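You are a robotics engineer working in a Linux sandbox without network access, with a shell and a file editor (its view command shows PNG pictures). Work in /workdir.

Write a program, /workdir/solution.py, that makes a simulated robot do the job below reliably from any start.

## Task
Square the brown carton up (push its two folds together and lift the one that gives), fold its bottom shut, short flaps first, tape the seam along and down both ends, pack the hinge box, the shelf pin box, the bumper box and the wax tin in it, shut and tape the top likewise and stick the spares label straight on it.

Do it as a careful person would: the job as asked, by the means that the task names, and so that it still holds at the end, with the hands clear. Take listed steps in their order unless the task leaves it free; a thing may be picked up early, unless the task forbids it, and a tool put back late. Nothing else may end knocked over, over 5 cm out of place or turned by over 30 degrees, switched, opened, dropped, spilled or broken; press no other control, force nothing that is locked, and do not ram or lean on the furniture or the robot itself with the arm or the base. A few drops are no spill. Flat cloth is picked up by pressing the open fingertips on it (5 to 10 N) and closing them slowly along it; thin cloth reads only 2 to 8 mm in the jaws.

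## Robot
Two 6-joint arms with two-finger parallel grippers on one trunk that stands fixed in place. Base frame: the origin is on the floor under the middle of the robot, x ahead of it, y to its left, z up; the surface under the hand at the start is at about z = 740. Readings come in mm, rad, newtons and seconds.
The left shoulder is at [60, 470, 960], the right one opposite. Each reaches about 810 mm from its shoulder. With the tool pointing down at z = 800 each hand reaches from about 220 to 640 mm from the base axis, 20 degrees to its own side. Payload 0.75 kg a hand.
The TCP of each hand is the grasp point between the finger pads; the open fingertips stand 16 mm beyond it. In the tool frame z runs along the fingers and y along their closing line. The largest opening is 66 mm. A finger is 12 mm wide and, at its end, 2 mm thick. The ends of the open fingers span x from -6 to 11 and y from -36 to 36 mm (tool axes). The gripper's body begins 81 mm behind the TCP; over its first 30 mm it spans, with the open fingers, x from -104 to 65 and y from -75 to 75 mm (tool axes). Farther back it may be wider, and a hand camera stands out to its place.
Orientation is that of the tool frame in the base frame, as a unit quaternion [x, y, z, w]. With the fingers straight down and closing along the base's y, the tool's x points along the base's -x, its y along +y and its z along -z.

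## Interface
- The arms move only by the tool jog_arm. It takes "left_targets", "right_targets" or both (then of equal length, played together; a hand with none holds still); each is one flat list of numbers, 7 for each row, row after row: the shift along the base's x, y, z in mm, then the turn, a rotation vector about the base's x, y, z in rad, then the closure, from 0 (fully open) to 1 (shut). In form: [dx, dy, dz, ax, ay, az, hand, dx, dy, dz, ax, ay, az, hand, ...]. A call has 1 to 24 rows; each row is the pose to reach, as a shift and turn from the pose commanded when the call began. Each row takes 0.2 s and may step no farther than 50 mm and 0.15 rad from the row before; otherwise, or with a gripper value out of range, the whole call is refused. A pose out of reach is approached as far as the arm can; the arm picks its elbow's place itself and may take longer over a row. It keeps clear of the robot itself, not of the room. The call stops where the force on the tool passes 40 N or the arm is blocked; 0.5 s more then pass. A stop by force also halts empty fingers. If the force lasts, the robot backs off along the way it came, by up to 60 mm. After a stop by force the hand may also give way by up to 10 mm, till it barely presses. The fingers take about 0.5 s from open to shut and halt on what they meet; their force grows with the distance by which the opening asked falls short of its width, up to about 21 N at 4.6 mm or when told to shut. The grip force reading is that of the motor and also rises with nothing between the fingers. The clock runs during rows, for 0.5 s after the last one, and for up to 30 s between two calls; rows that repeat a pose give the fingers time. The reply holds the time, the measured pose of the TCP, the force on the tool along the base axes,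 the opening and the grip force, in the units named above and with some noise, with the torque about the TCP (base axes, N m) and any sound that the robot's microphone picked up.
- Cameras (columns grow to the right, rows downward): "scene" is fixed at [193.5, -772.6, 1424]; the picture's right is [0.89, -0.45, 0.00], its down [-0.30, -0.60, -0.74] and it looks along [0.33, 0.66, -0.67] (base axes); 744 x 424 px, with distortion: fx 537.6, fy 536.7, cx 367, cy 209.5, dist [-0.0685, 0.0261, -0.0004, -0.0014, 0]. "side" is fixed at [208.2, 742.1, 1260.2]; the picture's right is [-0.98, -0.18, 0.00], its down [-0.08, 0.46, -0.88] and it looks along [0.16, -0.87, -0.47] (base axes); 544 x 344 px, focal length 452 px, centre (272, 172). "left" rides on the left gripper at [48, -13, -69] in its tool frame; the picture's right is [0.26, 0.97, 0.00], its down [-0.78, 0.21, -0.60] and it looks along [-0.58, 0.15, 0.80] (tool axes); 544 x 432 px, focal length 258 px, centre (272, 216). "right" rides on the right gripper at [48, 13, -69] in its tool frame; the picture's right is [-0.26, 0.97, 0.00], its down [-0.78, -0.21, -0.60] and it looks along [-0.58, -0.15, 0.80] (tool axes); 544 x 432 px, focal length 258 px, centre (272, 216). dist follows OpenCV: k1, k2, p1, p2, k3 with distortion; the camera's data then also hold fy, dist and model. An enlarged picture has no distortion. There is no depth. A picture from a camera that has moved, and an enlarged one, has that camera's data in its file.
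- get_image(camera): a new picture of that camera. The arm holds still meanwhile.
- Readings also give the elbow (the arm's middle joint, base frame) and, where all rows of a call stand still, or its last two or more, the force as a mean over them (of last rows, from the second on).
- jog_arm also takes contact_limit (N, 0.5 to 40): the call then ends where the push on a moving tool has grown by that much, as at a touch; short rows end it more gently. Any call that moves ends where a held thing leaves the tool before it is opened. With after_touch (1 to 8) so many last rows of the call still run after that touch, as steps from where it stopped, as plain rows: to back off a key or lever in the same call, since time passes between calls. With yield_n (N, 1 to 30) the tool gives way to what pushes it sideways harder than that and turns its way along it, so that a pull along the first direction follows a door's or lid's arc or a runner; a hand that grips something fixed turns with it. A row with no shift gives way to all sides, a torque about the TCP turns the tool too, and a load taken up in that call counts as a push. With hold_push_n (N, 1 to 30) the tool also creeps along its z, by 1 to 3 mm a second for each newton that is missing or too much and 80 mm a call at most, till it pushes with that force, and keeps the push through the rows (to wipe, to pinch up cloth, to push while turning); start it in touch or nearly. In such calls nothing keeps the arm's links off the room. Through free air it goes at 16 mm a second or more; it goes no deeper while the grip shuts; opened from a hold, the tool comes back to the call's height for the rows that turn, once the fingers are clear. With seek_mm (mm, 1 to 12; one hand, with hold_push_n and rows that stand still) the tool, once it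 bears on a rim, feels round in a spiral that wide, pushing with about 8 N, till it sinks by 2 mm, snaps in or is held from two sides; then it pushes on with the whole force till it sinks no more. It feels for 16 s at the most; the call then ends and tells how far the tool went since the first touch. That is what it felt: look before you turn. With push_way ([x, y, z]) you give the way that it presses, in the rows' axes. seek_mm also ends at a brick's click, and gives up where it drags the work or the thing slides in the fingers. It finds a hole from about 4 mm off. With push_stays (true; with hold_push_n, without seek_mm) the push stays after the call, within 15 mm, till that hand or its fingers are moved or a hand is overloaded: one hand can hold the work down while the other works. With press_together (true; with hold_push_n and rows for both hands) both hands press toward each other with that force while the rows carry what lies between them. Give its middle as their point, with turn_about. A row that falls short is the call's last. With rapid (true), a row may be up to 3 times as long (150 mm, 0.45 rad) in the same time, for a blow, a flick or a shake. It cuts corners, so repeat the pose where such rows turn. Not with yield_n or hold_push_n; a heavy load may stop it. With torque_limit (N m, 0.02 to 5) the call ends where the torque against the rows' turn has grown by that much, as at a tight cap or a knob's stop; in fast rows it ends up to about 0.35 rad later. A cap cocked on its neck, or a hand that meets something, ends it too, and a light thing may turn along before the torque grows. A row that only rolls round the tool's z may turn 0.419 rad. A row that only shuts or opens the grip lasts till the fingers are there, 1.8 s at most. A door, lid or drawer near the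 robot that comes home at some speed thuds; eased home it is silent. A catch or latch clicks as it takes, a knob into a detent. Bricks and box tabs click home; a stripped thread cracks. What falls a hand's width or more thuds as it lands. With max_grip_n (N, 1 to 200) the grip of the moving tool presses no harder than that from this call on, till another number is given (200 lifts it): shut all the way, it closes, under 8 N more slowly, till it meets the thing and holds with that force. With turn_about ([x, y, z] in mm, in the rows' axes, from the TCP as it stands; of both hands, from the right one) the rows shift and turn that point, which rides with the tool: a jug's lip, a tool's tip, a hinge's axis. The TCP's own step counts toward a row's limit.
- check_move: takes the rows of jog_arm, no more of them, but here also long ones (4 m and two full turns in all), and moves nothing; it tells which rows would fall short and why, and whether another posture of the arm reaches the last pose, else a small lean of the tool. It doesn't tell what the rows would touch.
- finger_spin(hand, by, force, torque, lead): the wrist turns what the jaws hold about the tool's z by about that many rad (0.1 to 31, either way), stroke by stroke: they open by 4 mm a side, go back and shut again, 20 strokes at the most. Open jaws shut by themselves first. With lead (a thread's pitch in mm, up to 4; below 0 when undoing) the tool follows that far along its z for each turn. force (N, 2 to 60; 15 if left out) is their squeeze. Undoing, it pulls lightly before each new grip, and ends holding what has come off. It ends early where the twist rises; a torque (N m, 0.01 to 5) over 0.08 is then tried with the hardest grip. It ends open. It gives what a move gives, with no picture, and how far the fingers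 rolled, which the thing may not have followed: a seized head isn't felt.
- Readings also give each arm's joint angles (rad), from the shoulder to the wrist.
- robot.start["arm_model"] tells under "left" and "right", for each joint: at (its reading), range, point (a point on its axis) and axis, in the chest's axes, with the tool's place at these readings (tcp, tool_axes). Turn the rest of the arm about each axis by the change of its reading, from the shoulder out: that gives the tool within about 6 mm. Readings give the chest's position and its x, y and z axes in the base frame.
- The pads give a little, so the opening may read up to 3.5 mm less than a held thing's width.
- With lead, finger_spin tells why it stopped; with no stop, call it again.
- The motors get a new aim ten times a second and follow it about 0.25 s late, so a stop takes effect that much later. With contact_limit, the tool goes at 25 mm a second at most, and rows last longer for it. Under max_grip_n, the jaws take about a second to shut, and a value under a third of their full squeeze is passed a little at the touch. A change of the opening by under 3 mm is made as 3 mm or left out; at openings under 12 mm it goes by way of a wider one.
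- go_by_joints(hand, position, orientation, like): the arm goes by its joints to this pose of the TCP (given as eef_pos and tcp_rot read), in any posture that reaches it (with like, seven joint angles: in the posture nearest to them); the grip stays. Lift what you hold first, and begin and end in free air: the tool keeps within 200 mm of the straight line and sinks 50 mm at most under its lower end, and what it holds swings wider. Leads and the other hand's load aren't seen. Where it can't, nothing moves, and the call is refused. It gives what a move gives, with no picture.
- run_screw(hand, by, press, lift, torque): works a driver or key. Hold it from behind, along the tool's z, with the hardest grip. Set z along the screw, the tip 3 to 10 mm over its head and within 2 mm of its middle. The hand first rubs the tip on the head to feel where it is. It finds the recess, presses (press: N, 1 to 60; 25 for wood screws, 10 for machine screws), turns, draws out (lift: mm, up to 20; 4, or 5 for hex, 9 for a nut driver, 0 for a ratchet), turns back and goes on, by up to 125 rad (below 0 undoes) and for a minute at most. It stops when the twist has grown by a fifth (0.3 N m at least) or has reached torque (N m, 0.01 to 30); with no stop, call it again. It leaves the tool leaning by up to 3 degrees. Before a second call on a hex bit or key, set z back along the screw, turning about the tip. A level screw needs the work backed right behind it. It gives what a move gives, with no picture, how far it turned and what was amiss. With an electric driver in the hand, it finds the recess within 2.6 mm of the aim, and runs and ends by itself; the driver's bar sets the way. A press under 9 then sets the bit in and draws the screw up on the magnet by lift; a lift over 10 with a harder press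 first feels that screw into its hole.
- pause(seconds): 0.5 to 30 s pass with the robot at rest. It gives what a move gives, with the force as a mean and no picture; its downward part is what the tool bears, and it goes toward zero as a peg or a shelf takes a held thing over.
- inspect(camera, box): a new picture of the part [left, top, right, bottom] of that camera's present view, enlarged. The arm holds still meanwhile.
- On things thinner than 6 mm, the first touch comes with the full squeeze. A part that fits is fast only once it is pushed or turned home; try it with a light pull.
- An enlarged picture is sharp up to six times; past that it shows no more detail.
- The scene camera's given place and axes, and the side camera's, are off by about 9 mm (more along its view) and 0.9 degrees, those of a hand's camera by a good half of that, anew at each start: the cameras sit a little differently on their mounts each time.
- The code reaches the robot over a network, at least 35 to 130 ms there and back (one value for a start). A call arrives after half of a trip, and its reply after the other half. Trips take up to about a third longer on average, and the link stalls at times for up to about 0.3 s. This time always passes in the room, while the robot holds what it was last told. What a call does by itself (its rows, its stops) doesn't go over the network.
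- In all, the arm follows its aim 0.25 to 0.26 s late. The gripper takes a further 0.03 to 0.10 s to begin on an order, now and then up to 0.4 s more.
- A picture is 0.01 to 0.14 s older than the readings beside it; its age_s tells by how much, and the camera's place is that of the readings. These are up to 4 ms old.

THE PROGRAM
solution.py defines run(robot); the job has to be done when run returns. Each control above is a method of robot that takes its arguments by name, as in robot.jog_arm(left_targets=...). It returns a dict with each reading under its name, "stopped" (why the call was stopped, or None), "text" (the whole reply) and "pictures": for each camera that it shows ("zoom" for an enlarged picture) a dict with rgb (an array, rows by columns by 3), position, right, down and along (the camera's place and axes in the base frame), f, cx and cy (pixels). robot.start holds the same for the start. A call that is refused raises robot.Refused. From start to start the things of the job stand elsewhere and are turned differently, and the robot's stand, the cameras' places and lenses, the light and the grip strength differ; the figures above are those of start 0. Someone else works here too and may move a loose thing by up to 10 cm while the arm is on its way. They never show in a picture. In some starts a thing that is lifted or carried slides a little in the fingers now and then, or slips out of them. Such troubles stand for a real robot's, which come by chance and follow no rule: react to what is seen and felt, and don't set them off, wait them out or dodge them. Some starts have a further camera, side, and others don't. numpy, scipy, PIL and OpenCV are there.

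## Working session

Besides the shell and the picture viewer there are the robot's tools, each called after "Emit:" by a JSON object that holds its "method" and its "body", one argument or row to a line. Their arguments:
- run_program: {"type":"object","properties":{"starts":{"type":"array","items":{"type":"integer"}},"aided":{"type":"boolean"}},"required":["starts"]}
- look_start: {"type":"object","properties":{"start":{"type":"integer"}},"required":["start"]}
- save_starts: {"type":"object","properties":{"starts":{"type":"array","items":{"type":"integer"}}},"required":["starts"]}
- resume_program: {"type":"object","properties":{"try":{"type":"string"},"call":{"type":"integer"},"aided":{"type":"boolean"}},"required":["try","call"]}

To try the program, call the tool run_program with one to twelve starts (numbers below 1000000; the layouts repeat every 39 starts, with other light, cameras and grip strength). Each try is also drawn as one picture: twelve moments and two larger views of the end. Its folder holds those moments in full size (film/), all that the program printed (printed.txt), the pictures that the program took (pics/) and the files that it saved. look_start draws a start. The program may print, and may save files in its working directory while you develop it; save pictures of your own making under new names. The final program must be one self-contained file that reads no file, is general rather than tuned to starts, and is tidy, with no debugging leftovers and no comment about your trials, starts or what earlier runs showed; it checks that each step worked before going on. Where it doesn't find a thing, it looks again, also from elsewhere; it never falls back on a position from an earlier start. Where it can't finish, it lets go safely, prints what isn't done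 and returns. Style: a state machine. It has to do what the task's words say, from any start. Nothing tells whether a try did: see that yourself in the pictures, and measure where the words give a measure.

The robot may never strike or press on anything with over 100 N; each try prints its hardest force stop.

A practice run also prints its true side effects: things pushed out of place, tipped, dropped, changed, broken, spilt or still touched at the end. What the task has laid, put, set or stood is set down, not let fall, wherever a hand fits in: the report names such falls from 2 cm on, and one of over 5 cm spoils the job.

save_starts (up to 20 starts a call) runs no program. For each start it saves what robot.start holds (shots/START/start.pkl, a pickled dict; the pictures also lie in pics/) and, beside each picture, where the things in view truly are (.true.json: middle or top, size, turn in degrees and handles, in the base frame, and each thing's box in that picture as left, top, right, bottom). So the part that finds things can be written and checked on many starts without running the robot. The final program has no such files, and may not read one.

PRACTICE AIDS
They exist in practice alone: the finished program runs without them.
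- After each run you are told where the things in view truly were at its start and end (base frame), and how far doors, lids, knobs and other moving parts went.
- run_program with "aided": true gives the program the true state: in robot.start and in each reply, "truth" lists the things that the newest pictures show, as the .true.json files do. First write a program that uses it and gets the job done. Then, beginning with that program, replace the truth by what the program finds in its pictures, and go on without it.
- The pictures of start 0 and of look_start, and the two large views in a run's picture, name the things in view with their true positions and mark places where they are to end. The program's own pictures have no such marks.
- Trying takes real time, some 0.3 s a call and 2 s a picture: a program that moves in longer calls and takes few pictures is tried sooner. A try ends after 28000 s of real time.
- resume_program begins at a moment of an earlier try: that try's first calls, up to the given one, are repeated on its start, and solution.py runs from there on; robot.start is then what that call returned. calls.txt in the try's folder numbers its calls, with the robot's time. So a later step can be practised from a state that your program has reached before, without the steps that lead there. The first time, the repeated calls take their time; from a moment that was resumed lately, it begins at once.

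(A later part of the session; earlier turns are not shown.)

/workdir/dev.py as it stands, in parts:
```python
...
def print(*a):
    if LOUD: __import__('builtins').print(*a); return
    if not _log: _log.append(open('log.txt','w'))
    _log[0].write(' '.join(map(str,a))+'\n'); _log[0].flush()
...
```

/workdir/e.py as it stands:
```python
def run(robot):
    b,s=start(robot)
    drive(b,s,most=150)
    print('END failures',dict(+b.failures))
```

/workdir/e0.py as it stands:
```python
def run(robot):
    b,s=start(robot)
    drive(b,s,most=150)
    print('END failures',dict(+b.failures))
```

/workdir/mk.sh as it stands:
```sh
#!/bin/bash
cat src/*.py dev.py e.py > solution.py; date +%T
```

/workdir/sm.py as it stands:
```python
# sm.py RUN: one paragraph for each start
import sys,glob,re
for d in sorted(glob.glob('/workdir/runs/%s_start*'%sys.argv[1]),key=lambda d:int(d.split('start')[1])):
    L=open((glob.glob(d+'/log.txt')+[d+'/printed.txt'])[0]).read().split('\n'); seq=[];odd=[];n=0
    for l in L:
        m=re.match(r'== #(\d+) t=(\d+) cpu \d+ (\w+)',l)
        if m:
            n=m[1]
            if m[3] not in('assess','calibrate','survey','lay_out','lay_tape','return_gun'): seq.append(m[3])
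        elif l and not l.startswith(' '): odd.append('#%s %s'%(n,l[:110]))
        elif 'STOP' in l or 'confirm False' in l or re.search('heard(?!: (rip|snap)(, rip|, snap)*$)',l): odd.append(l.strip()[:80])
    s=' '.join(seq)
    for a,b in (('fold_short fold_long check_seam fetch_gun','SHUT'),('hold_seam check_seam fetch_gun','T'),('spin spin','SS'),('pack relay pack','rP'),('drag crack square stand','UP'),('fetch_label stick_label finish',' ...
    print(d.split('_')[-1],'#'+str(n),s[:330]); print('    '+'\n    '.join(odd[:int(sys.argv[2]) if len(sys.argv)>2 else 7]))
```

View /workdir/runs/124_start202/film.png

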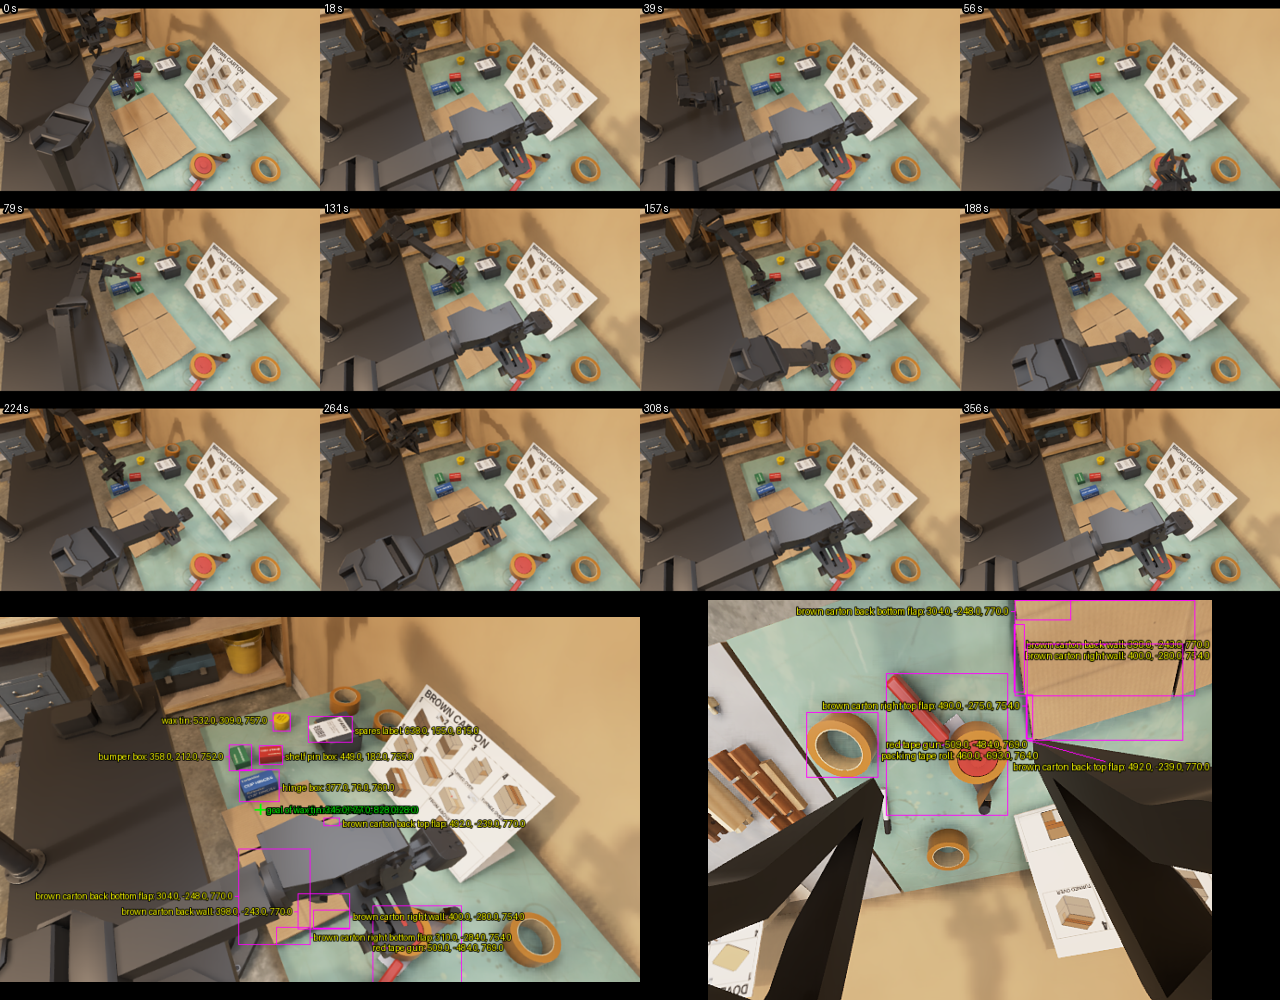

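```bash
cd /workdir && for s in 200 205 221 209 210; do ls runs/124_start$s/pics | wc -l; ls runs/124_start$s/pics/*.png | tail -4; done; cat mont.py; cat tr.sh sh.sh
```

```text
236
runs/124_start200/pics/602_left.png
runs/124_start200/pics/603_right.png
runs/124_start200/pics/606_left.png
runs/124_start200/pics/610_left.png
138
runs/124_start205/pics/356_right.png
runs/124_start205/pics/369_right.png
runs/124_start205/pics/371_right.png
runs/124_start205/pics/373_right.png
214
runs/124_start221/pics/501_left.png
runs/124_start221/pics/503_left.png
runs/124_start221/pics/504_right.png
runs/124_start221/pics/507_left.png
310
runs/124_start209/pics/795_right.png
runs/124_start209/pics/798_left.png
runs/124_start209/pics/816_right.png
runs/124_start209/pics/837_right.png
276
runs/124_start210/pics/718_right.png
runs/124_start210/pics/721_left.png
runs/124_start210/pics/735_right.png
runs/124_start210/pics/758_right.png
import sys
from PIL import Image, ImageDraw
def mont(files,out,cols,scale=1.0,labels=None):
    ims=[Image.open(f).convert('RGB') for f in files]
    ims=[i.resize((int(i.width*scale),int(i.height*scale)),Image.LANCZOS) for i in ims]
    w=max(i.width for i in ims);h=max(i.height for i in ims)
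    rows=(len(ims)+cols-1)//cols
    M=Image.new('RGB',(w*cols,h*rows))
    d=ImageDraw.Draw(M)
    for k,i in enumerate(ims):
        M.paste(i,((k%cols)*w,(k//cols)*h))
        t=labels[k] if labels else files[k][-28:]
        d.rectangle([(k%cols)*w,(k//cols)*h,(k%cols)*w+7*len(t),(k//cols)*h+12],fill=(0,0,0))
        d.text(((k%cols)*w+2,(k//cols)*h),t,fill=(255,255,0))
    M.save(out)
if __name__=='__main__':
    mont(sys.argv[4:],sys.argv[1],int(sys.argv[2]),float(sys.argv[3]))
#!/bin/bash
# tr.sh RUN START FROM TO [WIDTH]
awk -v a=$3 -v b=$4 '{ n=substr($1,2)+0; if (n>=a && n<=b) print }' /workdir/runs/$1_start$2*/trace.txt | cut -c1-${5:-170}
#!/bin/bash
# sh.sh RUN START FROM TO [WIDTH]
f=/workdir/runs/$1_start$2/log.txt; [ -f $f ] || f=/workdir/runs/$1_start$2/printed.txt
awk -v a=$3 -v b=$4 '{ if (match($0,/#[0-9]+/)) n=substr($0,RSTART+1,RLENGTH-1)+0; if (n>=a && n<=b) print }' $f | grep -v "heard: rip\|assess$" | sed 's/ t=[0-9]* cpu [0-9]*//; s/(the readings.*//' | cut -c1-${5:-150}
```

View /workdir/runs/124_start205/film.png

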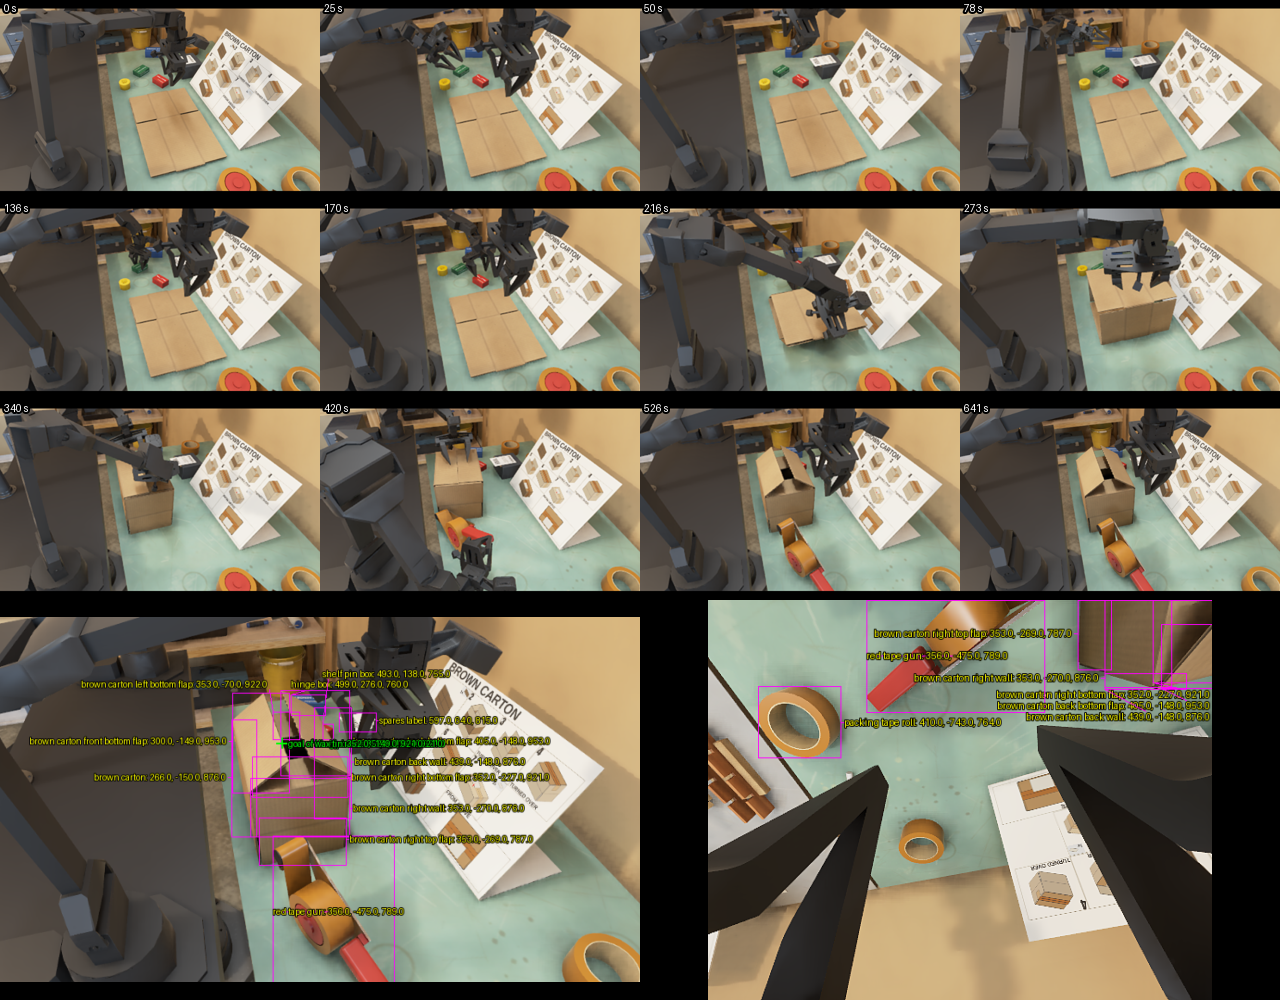

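```bash
cd /workdir && cp e0.py e.py && ./mk.sh && python3 mont.py v/a.png 3 0.75 runs/124_start221/pics/50{1,3,7}_left.png runs/124_start200/pics/{602,606,610}_left.png
```

```text
21:14:34
```

View /workdir/v/a.png

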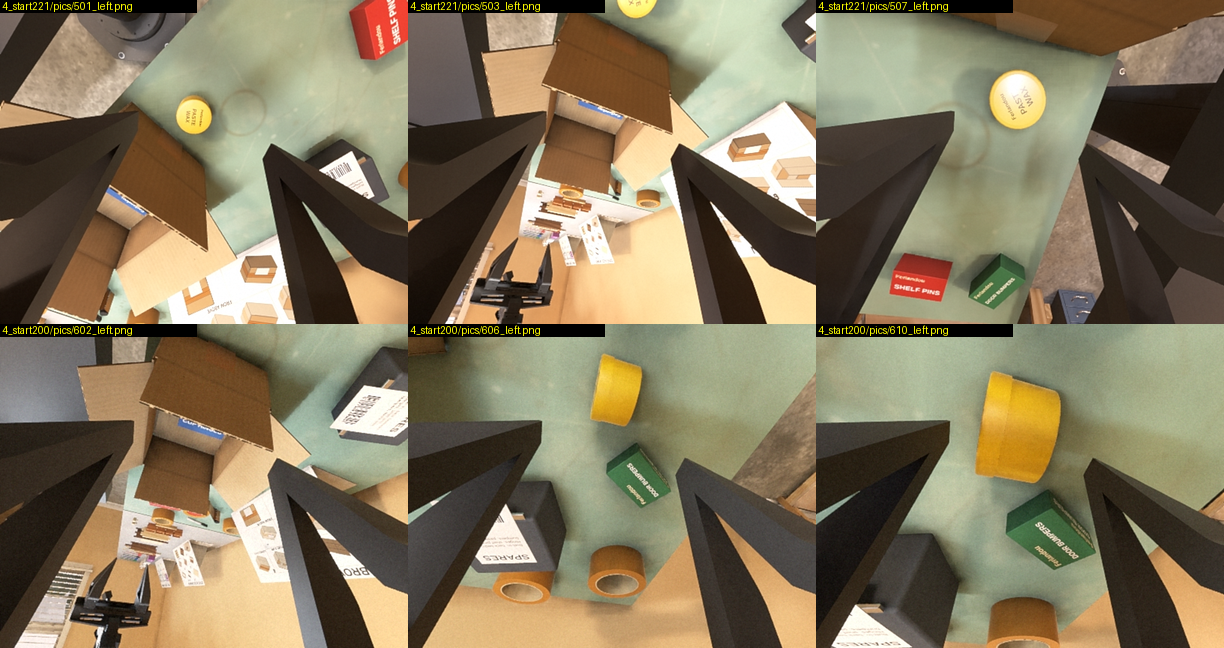

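Emit:
{"method": "run_program", "body": {
  "starts": [200,202,205,209,210,221],
  "aided": true
}}

```text
start 200: the program ran to its end; ended at 1568 s after 813 calls; force stops 0; side effects: none; picture: runs/125_start200/film.png
truly, at the start (base frame, mm): brown carton middle [437.0, -189.0, 742.0], turned -88.0 degrees; hinge box middle [329.0, -8.0, 760.0], turned -10.0 degrees; brown carton inside top [392.0, -191.0, 828.0], turned -88.0 degrees; shelf pin box middle [312.0, 135.0, 755.0], turned 136.0 degrees; bumper box middle [504.0, 182.0, 752.0], turned -126.0 degrees; wax tin middle [436.0, -2.0, 757.0], turned -110.0 degrees; spares label middle [589.0, 20.0, 815.0], turned -72.0 degrees; brown carton back bottom flap middle [350.0, -362.0, 752.0], turned to 0.0 degrees (shut 90.0, open 0.0); brown carton front bottom flap middle [343.0, -192.0, 742.0], turned to 0.0 degrees (shut 90.0, open 0.0); brown carton back wall middle [443.0, -359.0, 752.0], turned to 178.0 degrees (shut 90.0, open 0.0); brown carton left bottom flap middle [346.0, -157.0, 749.0], turned to 0.0 degrees (shut 90.0, open 0.0); brown carton left wall middle [435.0, -154.0, 749.0], turned to 2.0 degrees (shut 90.0, open 0.0); brown carton right bottom flap middle [355.0, -397.0, 745.0], turned to -0.0 degrees (shut 90.0, open 0.0); brown carton right wall middle [445.0, -394.0, 745.0], turned to 2.0 degrees (shut 90.0, open 0.0); brown carton back top flap middle [537.0, -355.0, 752.0], turned to 0.0 degrees (shut 90.0, open 0.0); brown carton front top flap middle [531.0, -185.0, 742.0], turned to 0.0 degrees (shut 90.0, open 0.0)
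truly, at the end (base frame, mm): brown carton middle [336.0, -244.0, 792.0], turned -178.0 degrees; hinge box middle [335.0, -141.0, 763.0], turned 93.0 degrees; brown carton inside top [334.0, -157.0, 748.0], turned -178.0 degrees; shelf pin box middle [338.0, -182.0, 798.0], turned 92.0 degrees; bumper box middle [336.0, -177.0, 826.0], turned -88.0 degrees; wax tin middle [332.0, -107.0, 800.0], turned -17.0 degrees; spares label middle [366.0, -112.0, 845.0], turned -92.0 degrees; red tape gun middle [470.0, -593.0, 769.0], turned 9.0 degrees; brown carton front top flap middle [335.0, -201.0, 843.0], turned to 90.2 degrees (shut 90.0, open 0.0); brown carton left top flap middle [415.0, -153.0, 838.0], turned to 91.8 degrees (shut 90.0, open 0.0); brown carton right top flap middle [258.0, -161.0, 837.0], turned to 92.8 degrees (shut 90.0, open 0.0)
truly, parts that move: brown carton back bottom flap turns from 90 (shut) to 0 (open) degrees: 0 at the start, -2.3 to 90.4 on the way, 90 at the end; brown carton front bottom flap turns from 90 (shut) to 0 (open) degrees: 0 at the start, 0 to 90.4 on the way, 90 at the end; brown carton back wall turns from 90 (shut) to 0 (open) degrees: 178 at the start, 45 to 178 on the way, 88 at the end; brown carton left bottom flap turns from 90 (shut) to 0 (open) degrees: 0 at the start, 0 to 152.9 on the way, 89.7 at the end; brown carton left wall turns from 90 (shut) to 0 (open) degrees: 2 at the start, 2 to 135 on the way, 92 at the end; brown carton right bottom flap turns from 90 (shut) to 0 (open) degrees: -0 at the start, -0 to 152.5 on the way, 89.7 at the end; brown carton right wall turns from 90 (shut) to 0 (open) degrees: 2 at the start, 2 to 135 on the way, 92 at the end; brown carton back top flap turns from 90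 (shut) to 0 (open) degrees: 0 at the start, -81.4 to 90.3 on the way, 90.3 at the end

start 202: the program ran to its end; ended at 1374 s after 703 calls; force stops 0; side effects: none; picture: runs/125_start202/film.png
truly, at the start (base frame, mm): brown carton middle [388.0, -103.0, 742.0], turned -81.0 degrees; hinge box middle [338.0, 127.0, 760.0], turned 0.0 degrees; brown carton inside top [344.0, -110.0, 828.0], turned -81.0 degrees; shelf pin box middle [449.0, 182.0, 755.0], turned 165.0 degrees; bumper box middle [433.0, 92.0, 752.0], turned 99.0 degrees; wax tin middle [532.0, 309.0, 757.0], turned -143.0 degrees; spares label middle [638.0, 155.0, 815.0], turned -91.0 degrees; brown carton left bottom flap middle [294.0, -82.0, 749.0], turned to 0.0 degrees (shut 90.0, open 0.0); brown carton left wall middle [383.0, -69.0, 749.0], turned to 2.0 degrees (shut 90.0, open 0.0); brown carton front bottom flap middle [296.0, -117.0, 742.0], turned to 0.0 degrees (shut 90.0, open 0.0); brown carton left top flap middle [472.0, -55.0, 749.0], turned to 0.0 degrees (shut 90.0, open 0.0); brown carton front top flap middle [481.0, -90.0, 742.0], turned to 0.0 degrees (shut 90.0, open 0.0); brown carton back bottom flap middle [321.0, -285.0, 752.0], turned to 0.0 degrees (shut 90.0, open 0.0); brown carton back wall middle [414.0, -271.0, 752.0], turned to 178.0 degrees (shut 90.0, open 0.0); brown carton right bottom flap middle [330.0, -319.0, 745.0], turned to -0.0 degrees (shut 90.0, open 0.0); brown carton right wall middle [419.0, -306.0, 745.0], turned to 2.0 degrees (shut 90.0, open 0.0)
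truly, at the end (base frame, mm): brown carton middle [467.0, -156.0, 792.0], turned -88.0 degrees; hinge box middle [366.0, -156.0, 763.0], turned -178.0 degrees; brown carton inside top [380.0, -159.0, 748.0], turned -88.0 degrees; shelf pin box middle [399.0, -156.0, 798.0], turned -178.0 degrees; bumper box middle [401.0, -154.0, 826.0], turned -179.0 degrees; wax tin middle [334.0, -156.0, 800.0], turned 40.0 degrees; spares label middle [336.0, -151.0, 845.0], turned -179.0 degrees; brown carton right top flap middle [384.0, -234.0, 837.0], turned to 92.5 degrees (shut 90.0, open 0.0); brown carton right wall middle [384.0, -278.0, 792.0], turned to 92.0 degrees (shut 90.0, open 0.0); red tape gun middle [509.0, -485.0, 769.0], turned 27.0 degrees; brown carton front top flap middle [424.0, -158.0, 843.0], turned to 90.2 degrees (shut 90.0, open 0.0); brown carton back top flap middle [336.0, -154.0, 843.0], turned to 90.3 degrees (shut 90.0, open 0.0); packing tape roll middle [460.0, -693.0, 764.0], turned 90.0 degrees; brown carton right bottom flap middle [384.0, -234.0, 745.0], turned to 89.7 degrees (shut 90.0, open 0.0)
truly, parts that move: brown carton left bottom flap turns from 90 (shut) to 0 (open) degrees: 0 at the start, 0 to 152 on the way, 89.7 at the end; brown carton left wall turns from 90 (shut) to 0 (open) degrees: 2 at the start, 2 to 135 on the way, 92 at the end; brown carton front bottom flap turns from 90 (shut) to 0 (open) degrees: 0 at the start, 0 to 90.4 on the way, 90 at the end; brown carton left top flap turns from 90 (shut) to 0 (open) degrees: 0 at the start, 0 to 151.8 on the way, 92.3 at the end; brown carton front top flap turns from 90 (shut) to 0 (open) degrees: 0 at the start, -80.7 to 90.4 on the way, 90.2 at the end; brown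 carton back bottom flap turns from 90 (shut) to 0 (open) degrees: 0 at the start, -2.4 to 90.3 on the way, 90 at the end; brown carton back wall turns from 90 (shut) to 0 (open) degrees: 178 at the start, 45 to 178 on the way, 88 at the end; brown carton right bottom flap turns from 90 (shut) to 0 (open) degrees: -0 at the start, -0 to 153.1 on the way, 89.7 at the end

start 205: the program ran to its end; ended at 1404 s after 750 calls; force stops 0; side effects: none; picture: runs/125_start205/film.png
truly, at the start (base frame, mm): brown carton middle [431.0, -185.0, 742.0], turned -89.0 degrees; hinge box middle [499.0, 276.0, 760.0], turned 163.0 degrees; brown carton inside top [386.0, -186.0, 828.0], turned -89.0 degrees; shelf pin box middle [463.0, 3.0, 755.0], turned 120.0 degrees; bumper box middle [390.0, 119.0, 752.0], turned 35.0 degrees; wax tin middle [290.0, 21.0, 757.0], turned -2.0 degrees; spares label middle [597.0, 64.0, 815.0], turned -87.0 degrees; brown carton back wall middle [434.0, -355.0, 752.0], turned to 178.0 degrees (shut 90.0, open 0.0); brown carton left wall middle [430.0, -150.0, 749.0], turned to 2.0 degrees (shut 90.0, open 0.0); brown carton back bottom flap middle [340.0, -357.0, 752.0], turned to 0.0 degrees (shut 90.0, open 0.0); brown carton front bottom flap middle [337.0, -187.0, 742.0], turned to 0.0 degrees (shut 90.0, open 0.0); brown carton left bottom flap middle [340.0, -152.0, 749.0], turned to 0.0 degrees (shut 90.0, open 0.0); brown carton back top flap middle [528.0, -354.0, 752.0], turned to 0.0 degrees (shut 90.0, open 0.0); brown carton right wall middle [434.0, -390.0, 745.0], turned to 2.0 degrees (shut 90.0, open 0.0); brown carton front top flap middle [525.0, -184.0, 742.0], turned to 0.0 degrees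 (shut 90.0, open 0.0); brown carton left top flap middle [520.0, -149.0, 749.0], turned to 0.0 degrees (shut 90.0, open 0.0)
truly, at the end (base frame, mm): brown carton middle [439.0, -154.0, 792.0], turned -88.0 degrees; hinge box middle [337.0, -154.0, 763.0], turned 2.0 degrees; brown carton inside top [352.0, -157.0, 748.0], turned -88.0 degrees; shelf pin box middle [376.0, -154.0, 798.0], turned -178.0 degrees; bumper box middle [372.0, -150.0, 826.0], turned -178.0 degrees; wax tin middle [301.0, -155.0, 800.0], turned 119.0 degrees; spares label middle [307.0, -151.0, 845.0], turned -178.0 degrees; brown carton right top flap middle [356.0, -233.0, 837.0], turned to 92.2 degrees (shut 90.0, open 0.0); brown carton right wall middle [355.0, -276.0, 792.0], turned to 91.9 degrees (shut 90.0, open 0.0); red tape gun middle [498.0, -591.0, 769.0], turned -6.0 degrees; brown carton front top flap middle [396.0, -156.0, 843.0], turned to 90.3 degrees (shut 90.0, open 0.0); brown carton back top flap middle [308.0, -152.0, 843.0], turned to 90.3 degrees (shut 90.0, open 0.0); packing tape roll middle [410.0, -743.0, 764.0], turned 90.0 degrees
truly, parts that move: brown carton back wall turns from 90 (shut) to 0 (open) degrees: 178 at the start, 45 to 178 on the way, 88.1 at the end; brown carton left wall turns from 90 (shut) to 0 (open) degrees: 2 at the start, 2 to 135 on the way, 91.9 at the end; brown carton back bottom flap turns from 90 (shut) to 0 (open) degrees: 0 at the start, -2.4 to 90.4 on the way, 90 at the end; brown carton front bottom flap turns from 90 (shut) to 0 (open) degrees: 0 at the start, 0 to 90.4 on the way, 90 at the end; brown carton left bottom flap turns from 90 (shut) to 0 (open) degrees: 0 at the start, 0 to 152.6 on the way, 89.7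 at the end; brown carton back top flap turns from 90 (shut) to 0 (open) degrees: 0 at the start, -82.3 to 90.4 on the way, 90.3 at the end; brown carton right wall turns from 90 (shut) to 0 (open) degrees: 2 at the start, 2 to 135 on the way, 91.9 at the end; brown carton front top flap turns from 90 (shut) to 0 (open) degrees: 0 at the start, -83.9 to 90.3 on the way, 90.3 at the end

start 209: the program ran to its end; ended at 430 s after 200 calls; force stops 0; side effects: none; picture: runs/125_start209/film.png
truly, at the start (base frame, mm): brown carton middle [397.0, -249.0, 742.0], turned -76.0 degrees; hinge box middle [302.0, 23.0, 760.0], turned -82.0 degrees; brown carton inside top [354.0, -260.0, 828.0], turned -76.0 degrees; shelf pin box middle [412.0, -44.0, 755.0], turned 69.0 degrees; bumper box middle [301.0, 164.0, 752.0], turned -135.0 degrees; wax tin middle [399.0, 144.0, 757.0], turned -25.0 degrees; spares label middle [513.0, 92.0, 815.0], turned -59.0 degrees; brown carton back wall middle [437.0, -414.0, 752.0], turned to 178.0 degrees (shut 90.0, open 0.0); brown carton back top flap middle [528.0, -392.0, 752.0], turned to 0.0 degrees (shut 90.0, open 0.0); brown carton right wall middle [446.0, -449.0, 745.0], turned to 2.0 degrees (shut 90.0, open 0.0); brown carton right top flap middle [533.0, -427.0, 745.0], turned to -0.0 degrees (shut 90.0, open 0.0); brown carton back bottom flap middle [346.0, -437.0, 752.0], turned to 0.0 degrees (shut 90.0, open 0.0); brown carton front top flap middle [488.0, -227.0, 742.0], turned to 0.0 degrees (shut 90.0, open 0.0); label feeder middle [535.0, 105.0, 777.0], turned -59.0 degrees; brown carton left wall middle [389.0, -215.0, 749.0], turned to 2.0 degrees (shut 90.0, open 0.0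); brown carton left top flap middle [476.0, -194.0, 749.0], turned to 0.0 degrees (shut 90.0, open 0.0)
truly, at the end (base frame, mm): brown carton middle [391.0, -241.0, 742.0], turned -76.0 degrees; hinge box middle [387.0, 232.0, 760.0], turned 180.0 degrees; brown carton inside top [347.0, -252.0, 828.0], turned -76.0 degrees; shelf pin box middle [503.0, 217.0, 755.0], turned 60.0 degrees; bumper box middle [301.0, 164.0, 752.0], turned -135.0 degrees; wax tin middle [399.0, 144.0, 757.0], turned -25.0 degrees; spares label middle [513.0, 92.0, 815.0], turned -59.0 degrees; brown carton back bottom flap middle [300.0, -266.0, 915.0], turned to 0.0 degrees (shut 90.0, open 0.0); brown carton back wall middle [391.0, -243.0, 915.0], turned to 90.8 degrees (shut 90.0, open 0.0); brown carton right bottom flap middle [334.0, -382.0, 828.0], turned to -0.0 degrees (shut 90.0, open 0.0); brown carton right wall middle [421.0, -360.0, 829.0], turned to 89.2 degrees (shut 90.0, open 0.0); brown carton back top flap middle [482.0, -220.0, 915.0], turned to 0.0 degrees (shut 90.0, open 0.0); brown carton right top flap middle [508.0, -338.0, 828.0], turned to -0.0 degrees (shut 90.0, open 0.0); red tape gun middle [476.0, -684.0, 769.0], turned -4.0 degrees; brown carton front bottom flap middle [300.0, -264.0, 742.0], turned to 0.2 degrees (shut 90.0, open 0.0); brown carton left bottom flap middle [274.0, -146.0, 829.0], turned to 0.0 degrees (shut 90.0, open 0.0)
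truly, parts that move: brown carton back wall turns from 90 (shut) to 0 (open) degrees: 178 at the start, 45 to 178 on the way, 90.8 at the end; brown carton back top flap turns from 90 (shut) to 0 (open) degrees: 0 at the start, 0 to 0 on the way, 0 at the end; brown carton right wall turns from 90 (shut) to 0 (open) degrees: 2 at the start, 2 to 135 on the way, 89.2 at the end; brown carton right top flap turns from 90 (shut) to 0 (open) degrees: -0 at the start, -0 to -0 on the way, -0 at the end; brown carton back bottom flap turns from 90 (shut) to 0 (open) degrees: 0 at the start, 0 to 0 on the way, 0 at the end; brown carton front top flap turns from 90 (shut) to 0 (open) degrees: 0 at the start, 0 to 0.1 on the way, 0.1 at the end; brown carton left wall turns from 90 (shut) to 0 (open) degrees: 2 at the start, 2 to 135 on the way, 89.2 at the end; brown carton left top flap turns from 90 (shut) to 0 (open) degrees: 0 at the start, 0 to 0 on the way, 0 at the end

start 210: the program ran to its end; ended at 1602 s after 823 calls; force stops 0; side effects: none; picture: runs/125_start210/film.png
truly, at the start (base frame, mm): brown carton middle [423.0, -107.0, 742.0], turned -93.0 degrees; hinge box middle [372.0, 84.0, 760.0], turned -11.0 degrees; brown carton inside top [378.0, -105.0, 828.0], turned -93.0 degrees; shelf pin box middle [295.0, 300.0, 755.0], turned 54.0 degrees; bumper box middle [324.0, 193.0, 752.0], turned -119.0 degrees; wax tin middle [426.0, 264.0, 757.0], turned -16.0 degrees; spares label middle [547.0, 185.0, 815.0], turned -80.0 degrees; brown carton left bottom flap middle [335.0, -68.0, 749.0], turned to 0.0 degrees (shut 90.0, open 0.0); brown carton front bottom flap middle [329.0, -102.0, 742.0], turned to 0.0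 degrees (shut 90.0, open 0.0); brown carton left wall middle [424.0, -72.0, 749.0], turned to 2.0 degrees (shut 90.0, open 0.0); label feeder middle [572.0, 189.0, 777.0], turned -80.0 degrees; brown carton back bottom flap middle [320.0, -272.0, 752.0], turned to 0.0 degrees (shut 90.0, open 0.0); brown carton left top flap middle [514.0, -77.0, 749.0], turned to 0.0 degrees (shut 90.0, open 0.0); brown carton front top flap middle [516.0, -112.0, 742.0], turned to 0.0 degrees (shut 90.0, open 0.0); brown carton back wall middle [414.0, -277.0, 752.0], turned to 178.0 degrees (shut 90.0, open 0.0); brown carton right bottom flap middle [323.0, -307.0, 745.0], turned to -0.0 degrees (shut 90.0, open 0.0)
truly, at the end (base frame, mm): brown carton middle [440.0, -157.0, 792.0], turned -90.0 degrees; hinge box middle [338.0, -158.0, 763.0], turned -180.0 degrees; brown carton inside top [353.0, -156.0, 748.0], turned -90.0 degrees; shelf pin box middle [380.0, -160.0, 798.0], turned -180.0 degrees; bumper box middle [377.0, -158.0, 826.0], turned 1.0 degrees; wax tin middle [302.0, -157.0, 800.0], turned 164.0 degrees; spares label middle [310.0, -147.0, 845.0], turned 179.0 degrees; red tape gun middle [468.0, -487.0, 769.0], turned 13.0 degrees; brown carton right top flap middle [353.0, -234.0, 837.0], turned to 93.3 degrees (shut 90.0, open 0.0); brown carton right wall middle [352.0, -277.0, 792.0], turned to 90.3 degrees (shut 90.0, open 0.0); packing tape roll middle [410.0, -693.0, 764.0], turned 90.0 degrees; brown carton front top flap middle [397.0, -156.0, 843.0], turned to 90.4 degrees (shut 90.0, open 0.0); brown carton back top flap middle [309.0, -155.0, 843.0], turned to 90.4 degrees (shut 90.0, open 0.0); brown carton right bottom flap middle [353.0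, -234.0, 745.0], turned to 89.7 degrees (shut 90.0, open 0.0)
truly, parts that move: brown carton left bottom flap turns from 90 (shut) to 0 (open) degrees: 0 at the start, 0 to 147.6 on the way, 89.7 at the end; brown carton front bottom flap turns from 90 (shut) to 0 (open) degrees: 0 at the start, -1.5 to 90.7 on the way, 90 at the end; brown carton left wall turns from 90 (shut) to 0 (open) degrees: 2 at the start, 2 to 135 on the way, 90.3 at the end; brown carton back bottom flap turns from 90 (shut) to 0 (open) degrees: 0 at the start, -2.1 to 90.9 on the way, 90 at the end; brown carton left top flap turns from 90 (shut) to 0 (open) degrees: 0 at the start, -1.4 to 151.1 on the way, 92.3 at the end; brown carton front top flap turns from 90 (shut) to 0 (open) degrees: 0 at the start, -81.9 to 90.5 on the way, 90.4 at the end; brown carton back wall turns from 90 (shut) to 0 (open) degrees: 178 at the start, 45 to 178 on the way, 89.7 at the end; brown carton right bottom flap turns from 90 (shut) to 0 (open) degrees: -0 at the start, -0 to 152.6 on the way, 89.7 at the end

start 221: the program ran to its end; ended at 1461 s after 736 calls; force stops 0; side effects: none; picture: runs/125_start221/film.png
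truly, at the start (base frame, mm): brown carton middle [460.0, -98.0, 742.0], turned -90.0 degrees; hinge box middle [376.0, 162.0, 760.0], turned 156.0 degrees; brown carton inside top [415.0, -98.0, 828.0], turned -90.0 degrees; shelf pin box middle [438.0, 296.0, 755.0], turned 175.0 degrees; bumper box middle [331.0, 291.0, 752.0], turned -117.0 degrees; wax tin middle [509.0, 93.0, 757.0], turned -45.0 degrees; spares label middle [605.0, 142.0, 815.0], turned -90.0 degrees; brown carton left bottom flap middle [370.0, -63.0, 749.0], turned to 0.0 degrees (shut 90.0, open 0.0); brown carton front bottom flap middle [366.0, -98.0, 742.0], turned to 0.0 degrees (shut 90.0, open 0.0); brown carton left wall middle [460.0, -63.0, 749.0], turned to 2.0 degrees (shut 90.0, open 0.0); brown carton back bottom flap middle [366.0, -268.0, 752.0], turned to 0.0 degrees (shut 90.0, open 0.0); label feeder middle [631.0, 142.0, 777.0], turned -90.0 degrees; brown carton back wall middle [460.0, -268.0, 752.0], turned to 178.0 degrees (shut 90.0, open 0.0); brown carton left top flap middle [550.0, -63.0, 749.0], turned to 0.0 degrees (shut 90.0, open 0.0); brown carton front top flap middle [554.0, -98.0, 742.0], turned to 0.0 degrees (shut 90.0, open 0.0); brown carton back top flap middle [554.0, -268.0, 752.0], turned to 0.0 degrees (shut 90.0, open 0.0)
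truly, at the end (base frame, mm): brown carton middle [464.0, -158.0, 792.0], turned -89.0 degrees; hinge box middle [363.0, -159.0, 763.0], turned 1.0 degrees; brown carton inside top [377.0, -160.0, 748.0], turned -89.0 degrees; shelf pin box middle [402.0, -156.0, 798.0], turned -178.0 degrees; bumper box middle [399.0, -156.0, 826.0], turned 1.0 degrees; wax tin middle [327.0, -161.0, 800.0], turned 136.0 degrees; spares label middle [333.0, -150.0, 845.0], turned -179.0 degrees; brown carton right top flap middle [380.0, -236.0, 837.0], turned to 92.7 degrees (shut 90.0, open 0.0); red tape gun middle [478.0, -527.0, 769.0], turned 9.0 degrees; brown carton right wall middle [380.0, -279.0, 792.0], turned to 91.7 degrees (shut 90.0, open 0.0); brown carton front top flap middle [421.0, -159.0, 843.0], turned to 90.2 degrees (shut 90.0, open 0.0); brown carton back top flap middle [333.0, -155.0, 843.0], turned to 90.3 degrees (shut 90.0, open 0.0); packing tape roll middle [460.0, -693.0, 764.0], turned 90.0 degrees
truly, parts that move: brown carton left bottom flap turns from 90 (shut) to 0 (open) degrees: 0 at the start, 0 to 152.2 on the way, 89.7 at the end; brown carton front bottom flap turns from 90 (shut) to 0 (open) degrees: 0 at the start, 0 to 90.3 on the way, 90 at the end; brown carton left wall turns from 90 (shut) to 0 (open) degrees: 2 at the start, 2 to 135 on the way, 91.7 at the end; brown carton back bottom flap turns from 90 (shut) to 0 (open) degrees: 0 at the start, 0 to 90.4 on the way, 90 at the end; brown carton back wall turns from 90 (shut) to 0 (open) degrees: 178 at the start, 45 to 178 on the way, 88.3 at the end; brown carton left top flap turns from 90 (shut) to 0 (open) degrees: 0 at the start, 0 to 152 on the way, 92.3 at the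 end; brown carton front top flap turns from 90 (shut) to 0 (open) degrees: 0 at the start, -84.7 to 90.4 on the way, 90.2 at the end; brown carton back top flap turns from 90 (shut) to 0 (open) degrees: 0 at the start, -79.7 to 90.4 on the way, 90.3 at the end
```

```bash
cd /workdir; ./sh.sh 125 209 0 200 200 | tail -42 | head -30; ./tr.sh 125 209 120 140 200
```

```text
== #47 survey
== #47 lay_out
   flat [417, -334, 14] err [-0.9 -2.7] -0 | label [540, 104, 23] err [ 4.5 -0.8] -8 | tape [472, -687, 356] err [-4.  -2.9] 0 | hinge [303, 21, 98] err [ 1.4 -2.1] -0 | wax [402, 144, 0] err [2.6 0. 
   station [ 350. -150.] bench [ 416.6 -334.2   13.5]
== #47 clear
  #49 confirm True hinge [303, 22, 98] err [ 1.4 -1.4] 0
  #51 confirm True hinge [303, 21, 98] err [ 1.4 -1.8] 0
  #64 confirm True hinge [390, 229, -1] err [ 2.7 -2.6] -1
== #64 clear
  #66 confirm True shelf [414, -46, 69] err [ 1.6 -1.9] 0
  #68 confirm True shelf [413, -46, 68] err [ 0.9 -1.9] -1
  #81 confirm True shelf [505, 216, 60] err [ 1.7 -1.4] 0
== #81 clear
== #81 drag
== #85 crack
  #102 seen [ 415.6 -328.6   13.5] sh 14 [0. 0.] [0. 0.] 0 | true c[416, -329, 764] y13.7 lw=14
== #102 square
  #119 seen [ 390.8 -241.1   14. ] sh 90 [0. 0.] [0. 0.] 0 | true c[391, -242, 829] y14.3 lw=89
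== #119 stand
stand: the right hand is held up
== #126 recover
  #133 seen [ 390.8 -242.1   14. ] sh 90 [0. 0.] [0. 0.] 0 | true c[391, -242, 829] y14.3 lw=89
== #133 stand
stand: the right hand is held up
== #140 recover
  #147 seen [ 391.3 -242.1   14.2] sh 90 [0. 0.] [0. 0.] 0 | true c[391, -242, 829] y14.3 lw=89
== #147 stand
stand: the right hand is held up
== #154 recover
  #161 seen [ 391.3 -242.1   14.2] sh 91 [0. 0.] [0. 0.] 0 | true c[391, -242, 829] y14.3 lw=89
#120 stand l[389,468,1118] e[-1,1,3] F[0,-1,-4] o66 c[391, -242, 829] y14.3 shelf[503,217,755] y60 t0
#121 stand r[288,-398,987] e[62,-116,71] F[1,1,3] o46 c[391, -242, 829] y14.3 lw=89 shelf[503,217,755] y60 t0
#122 stand r[227,-279,931] e[1,3,15] F[0,-1,3] o46 c[391, -242, 829] y14.3 lw=89 shelf[503,217,755] y60 t0
#123 stand r[227,-279,930] e[1,3,15] F[1,-2,4] o46 c[391, -242, 829] y14.3 lw=89 shelf[503,217,755] y60 t0
#124 stand r[227,-280,929] e[1,3,14] F[2,0,4] o46 c[391, -242, 829] y14.3 lw=89 shelf[503,217,755] y60 t0
#125 stand r[227,-280,929] e[1,3,14] F[1,-1,4] o46 c[391, -242, 829] y14.3 lw=89 shelf[503,217,755] y60 t0
#126 stand r[227,-280,929] e[-52,-11,14] F[1,0,4] o46 c[391, -242, 829] y14.3 lw=89 shelf[503,217,755] y60 t0
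#127 recover r[227,-280,929] e[0,0,0] F[1,0,4] o46 c[391, -242, 829] y14.3 lw=89 shelf[503,217,755] y60 t0
#128 recover r[226,-282,1000] e[-1,-3,0] F[1,-1,-5] o46 c[391, -242, 829] y14.3 lw=89 shelf[503,217,755] y60 t0
#129 recover r[371,-455,1089] e[-15,16,-27] F[-5,0,-4] o46 c[391, -242, 829] y14.3 shelf[503,217,755] y60 t0
#130 recover r[386,-469,1115] e[0,2,-1] F[-6,0,-4] o46 c[391, -242, 829] y14.3 shelf[503,217,755] y60 t0
#131 assess l[350,-8,1063] e[0,-1,2] F[0,1,2] o66 r[356,-449,1088] e[2,0,1] F[5,0,2] o66 c[391, -242, 829] y14.3 lw=89 shelf[503,217,755] y60 t0
#134 stand l[393,469,1112] e[2,2,-3] F[1,0,-3] o66 c[391, -242, 829] y14.3 lw=89 shelf[503,217,755] y60 t0
#135 stand r[284,-386,988] e[58,-102,72] F[1,2,1] o46 c[391, -242, 829] y14.3 lw=89 shelf[503,217,755] y60 t0
#136 stand r[223,-280,931] e[-3,3,15] F[-1,-2,4] o46 c[391, -242, 829] y14.3 lw=89 shelf[503,217,755] y60 t0
#137 stand r[223,-280,931] e[-3,3,15] F[-1,-2,5] o46 c[391, -242, 829] y14.3 lw=89 shelf[503,217,755] y60 t0
#138 stand r[223,-280,931] e[-3,3,15] F[-1,-2,4] o46 c[391, -242, 829] y14.3 lw=89 shelf[503,217,755] y60 t0
#139 stand r[223,-280,931] e[-3,3,15] F[-1,-1,3] o46 c[391, -242, 829] y14.3 lw=89 shelf[503,217,755] y60 t0
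#140 stand r[223,-280,930] e[-56,-10,14] F[-2,-2,5] o46 c[391, -242, 829] y14.3 lw=89 shelf[503,217,755] y60 t0
```

```bash
cd /workdir && ls runs/124_start202/pics/*.png | sed -n '20,42p' | xargs -n1 basename | tr '\n' ' '; python3 sm.py 125 9 | cut -c1-200
```

```text
048_right.png 050_right.png 053_right.png 055_right.png 059_right.png 063_left.png 067_left.png 082_left.png 085_left.png 086_right.png 105_left.png 106_right.png 124_left.png 125_right.png 138_left.png 139_right.png 157_left.png 159_right.png 177_left.png 178_right.png 192_left.png 193_right.png start200 #807 clear clear clear UP SHUT SS shift T roll stand flare rP rP rP rP SHUT SS shift T T fetch_label spin L
    #807 The carton is packed, taped and labelled; the label is 3 degrees off the seam.
    #807 END failures {}
start202 #697 clear clear UP SHUT SS shift T roll stand flare rP rP rP rP SHUT SS shift T L
    #697 The carton is packed, taped and labelled; the label is 0 degrees off the seam.
    #697 END failures {}
start205 #744 clear recover clear clear clear clear UP SHUT recover seek fetch_gun SS T roll stand flare rP pack rP rP SHUT SS shift T L
    #51 confirm False bumper [448, 122, 33] err [ 0.7 -3.1] -1
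    #47 clear: the bumper box has been moved
    #233 STOP stopped in row 14 (right hand): the held thing left the tool; the comm
    #228 return_gun: stopped in row 14 (right hand): the held thing left the tool; the commanded pose is now the measur
    #744 The carton is packed, taped and labelled; the label is 0 degrees off the seam.
    #744 END failures {}
start209 #189 clear clear clear UP recover stand recover stand recover stand recover stand recover stand
    #119 stand: the right hand is held up
    #133 stand: the right hand is held up
    #147 stand: the right hand is held up
    #161 stand: the right hand is held up
    #175 stand: the right hand is held up
    #189 stand: the right hand is held up
    #189 Not done: shutting and taping the bottom, packing the hinge box, packing the wax tin, packing the shelf pin bo
    #189 END failures {'stand': 6}
start210 #817 clear clear UP SHUT SS shift T shift T roll stand flare rP recover seek pack rP rP rP SHUT SS shift T L
    #448 STOP stopped in row 5 (right hand): the held thing left the tool; the comma
    #434 pack: stopped in row 5 (right hand): the held thing left the tool; the commanded pose is now the measured one
    #817 The carton is packed, taped and labelled; the label is 0 degrees off the seam.
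    #817 END failures {}
start221 #730 clear clear drag crack square square stand SHUT SS T roll stand flare rP rP rP rP SHUT SS shift T L
    #730 The carton is packed, taped and labelled; the label is 0 degrees off the seam.
    #730 END failures {}
```

```bash
cd /workdir && python3 mont.py v/a.png 4 0.6 runs/124_start202/pics/{063_left,082_left,085_left,105_left,124_left,138_left,157_left,177_left,106_right,125_right,139_right,159_right}.png; ./sh.sh 125 202 40 125 220
```

```text
== #47 survey
== #47 lay_out
   flat [399, -188, 9] err [-2.5 -1.4] 0 | label [664, 158, -3] err [0.1 2.5] -2 | tape [508, -483, 25] err [-0.6  1.2] 0 | hinge [338, 127, -1] err [-0.5  0.1] -1 | wax [531, 310, 0] err [-1.2  0.9] 0 | shelf [449, 182,
   station [ 379. -150.] bench [ 398.8 -188.4    9. ]
== #47 clear
  #49 confirm True bumper [432, 94, 99] err [-1.2  1.6] 0
  #53 confirm True bumper [432, 93, 99] err [-1.2  0.9] 0
  #66 confirm True bumper [532, 152, 29] err [0.2 0.5] -1
== #66 clear
== #66 drag
== #69 crack
  #87 seen [ 399.2 -182.7    9.2] sh 15 [0. 0.] [0. 0.] 0 | true c[400, -186, 765] y9.3 lw=14
== #87 square
  #106 seen [387.6 -96.1  10.2] sh 91 [0. 0.] [0. 0.] 0 | true c[386, -96, 829] y8.7 lw=92
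== #106 stand
  #120 seen [ 379.  -144.    -0.5] sh 90 [0. 0.] [0. 0.] 0 | true c[379, -144, 876] y-0.5 lw=89
== #120 fold_short
```

View /workdir/v/a.png

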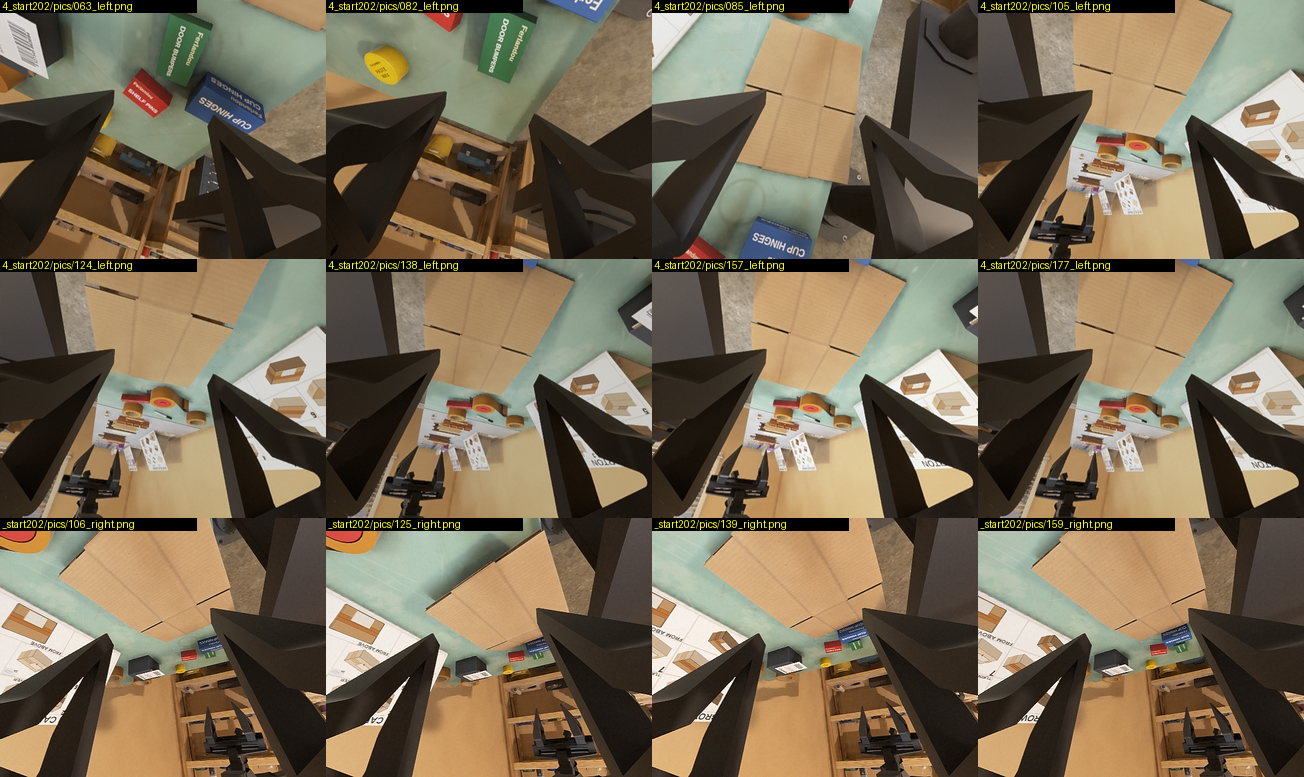

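```bash
cd /workdir && cat > e.py <<'E'
def run(robot):
    import builtins
    s=robot.start
    builtins.print(s['text'][:900])
    for t in s['truth']:
        if 'box' in t['name'] or 'left wall' in t['name'] or 'tin' in t['name']: builtins.print(t['name'],t['centre'],t.get('yaw'),t.get('now'),t.get('tilt'))
    for c in ('scene','side','left','right'):
        try: robot.get_image(camera=c)
        except Exception as e: builtins.print(e)
    robot.inspect(camera='scene',box=[200,60,480,260])
E
./mk.sh
```

```text
21:50:54
```

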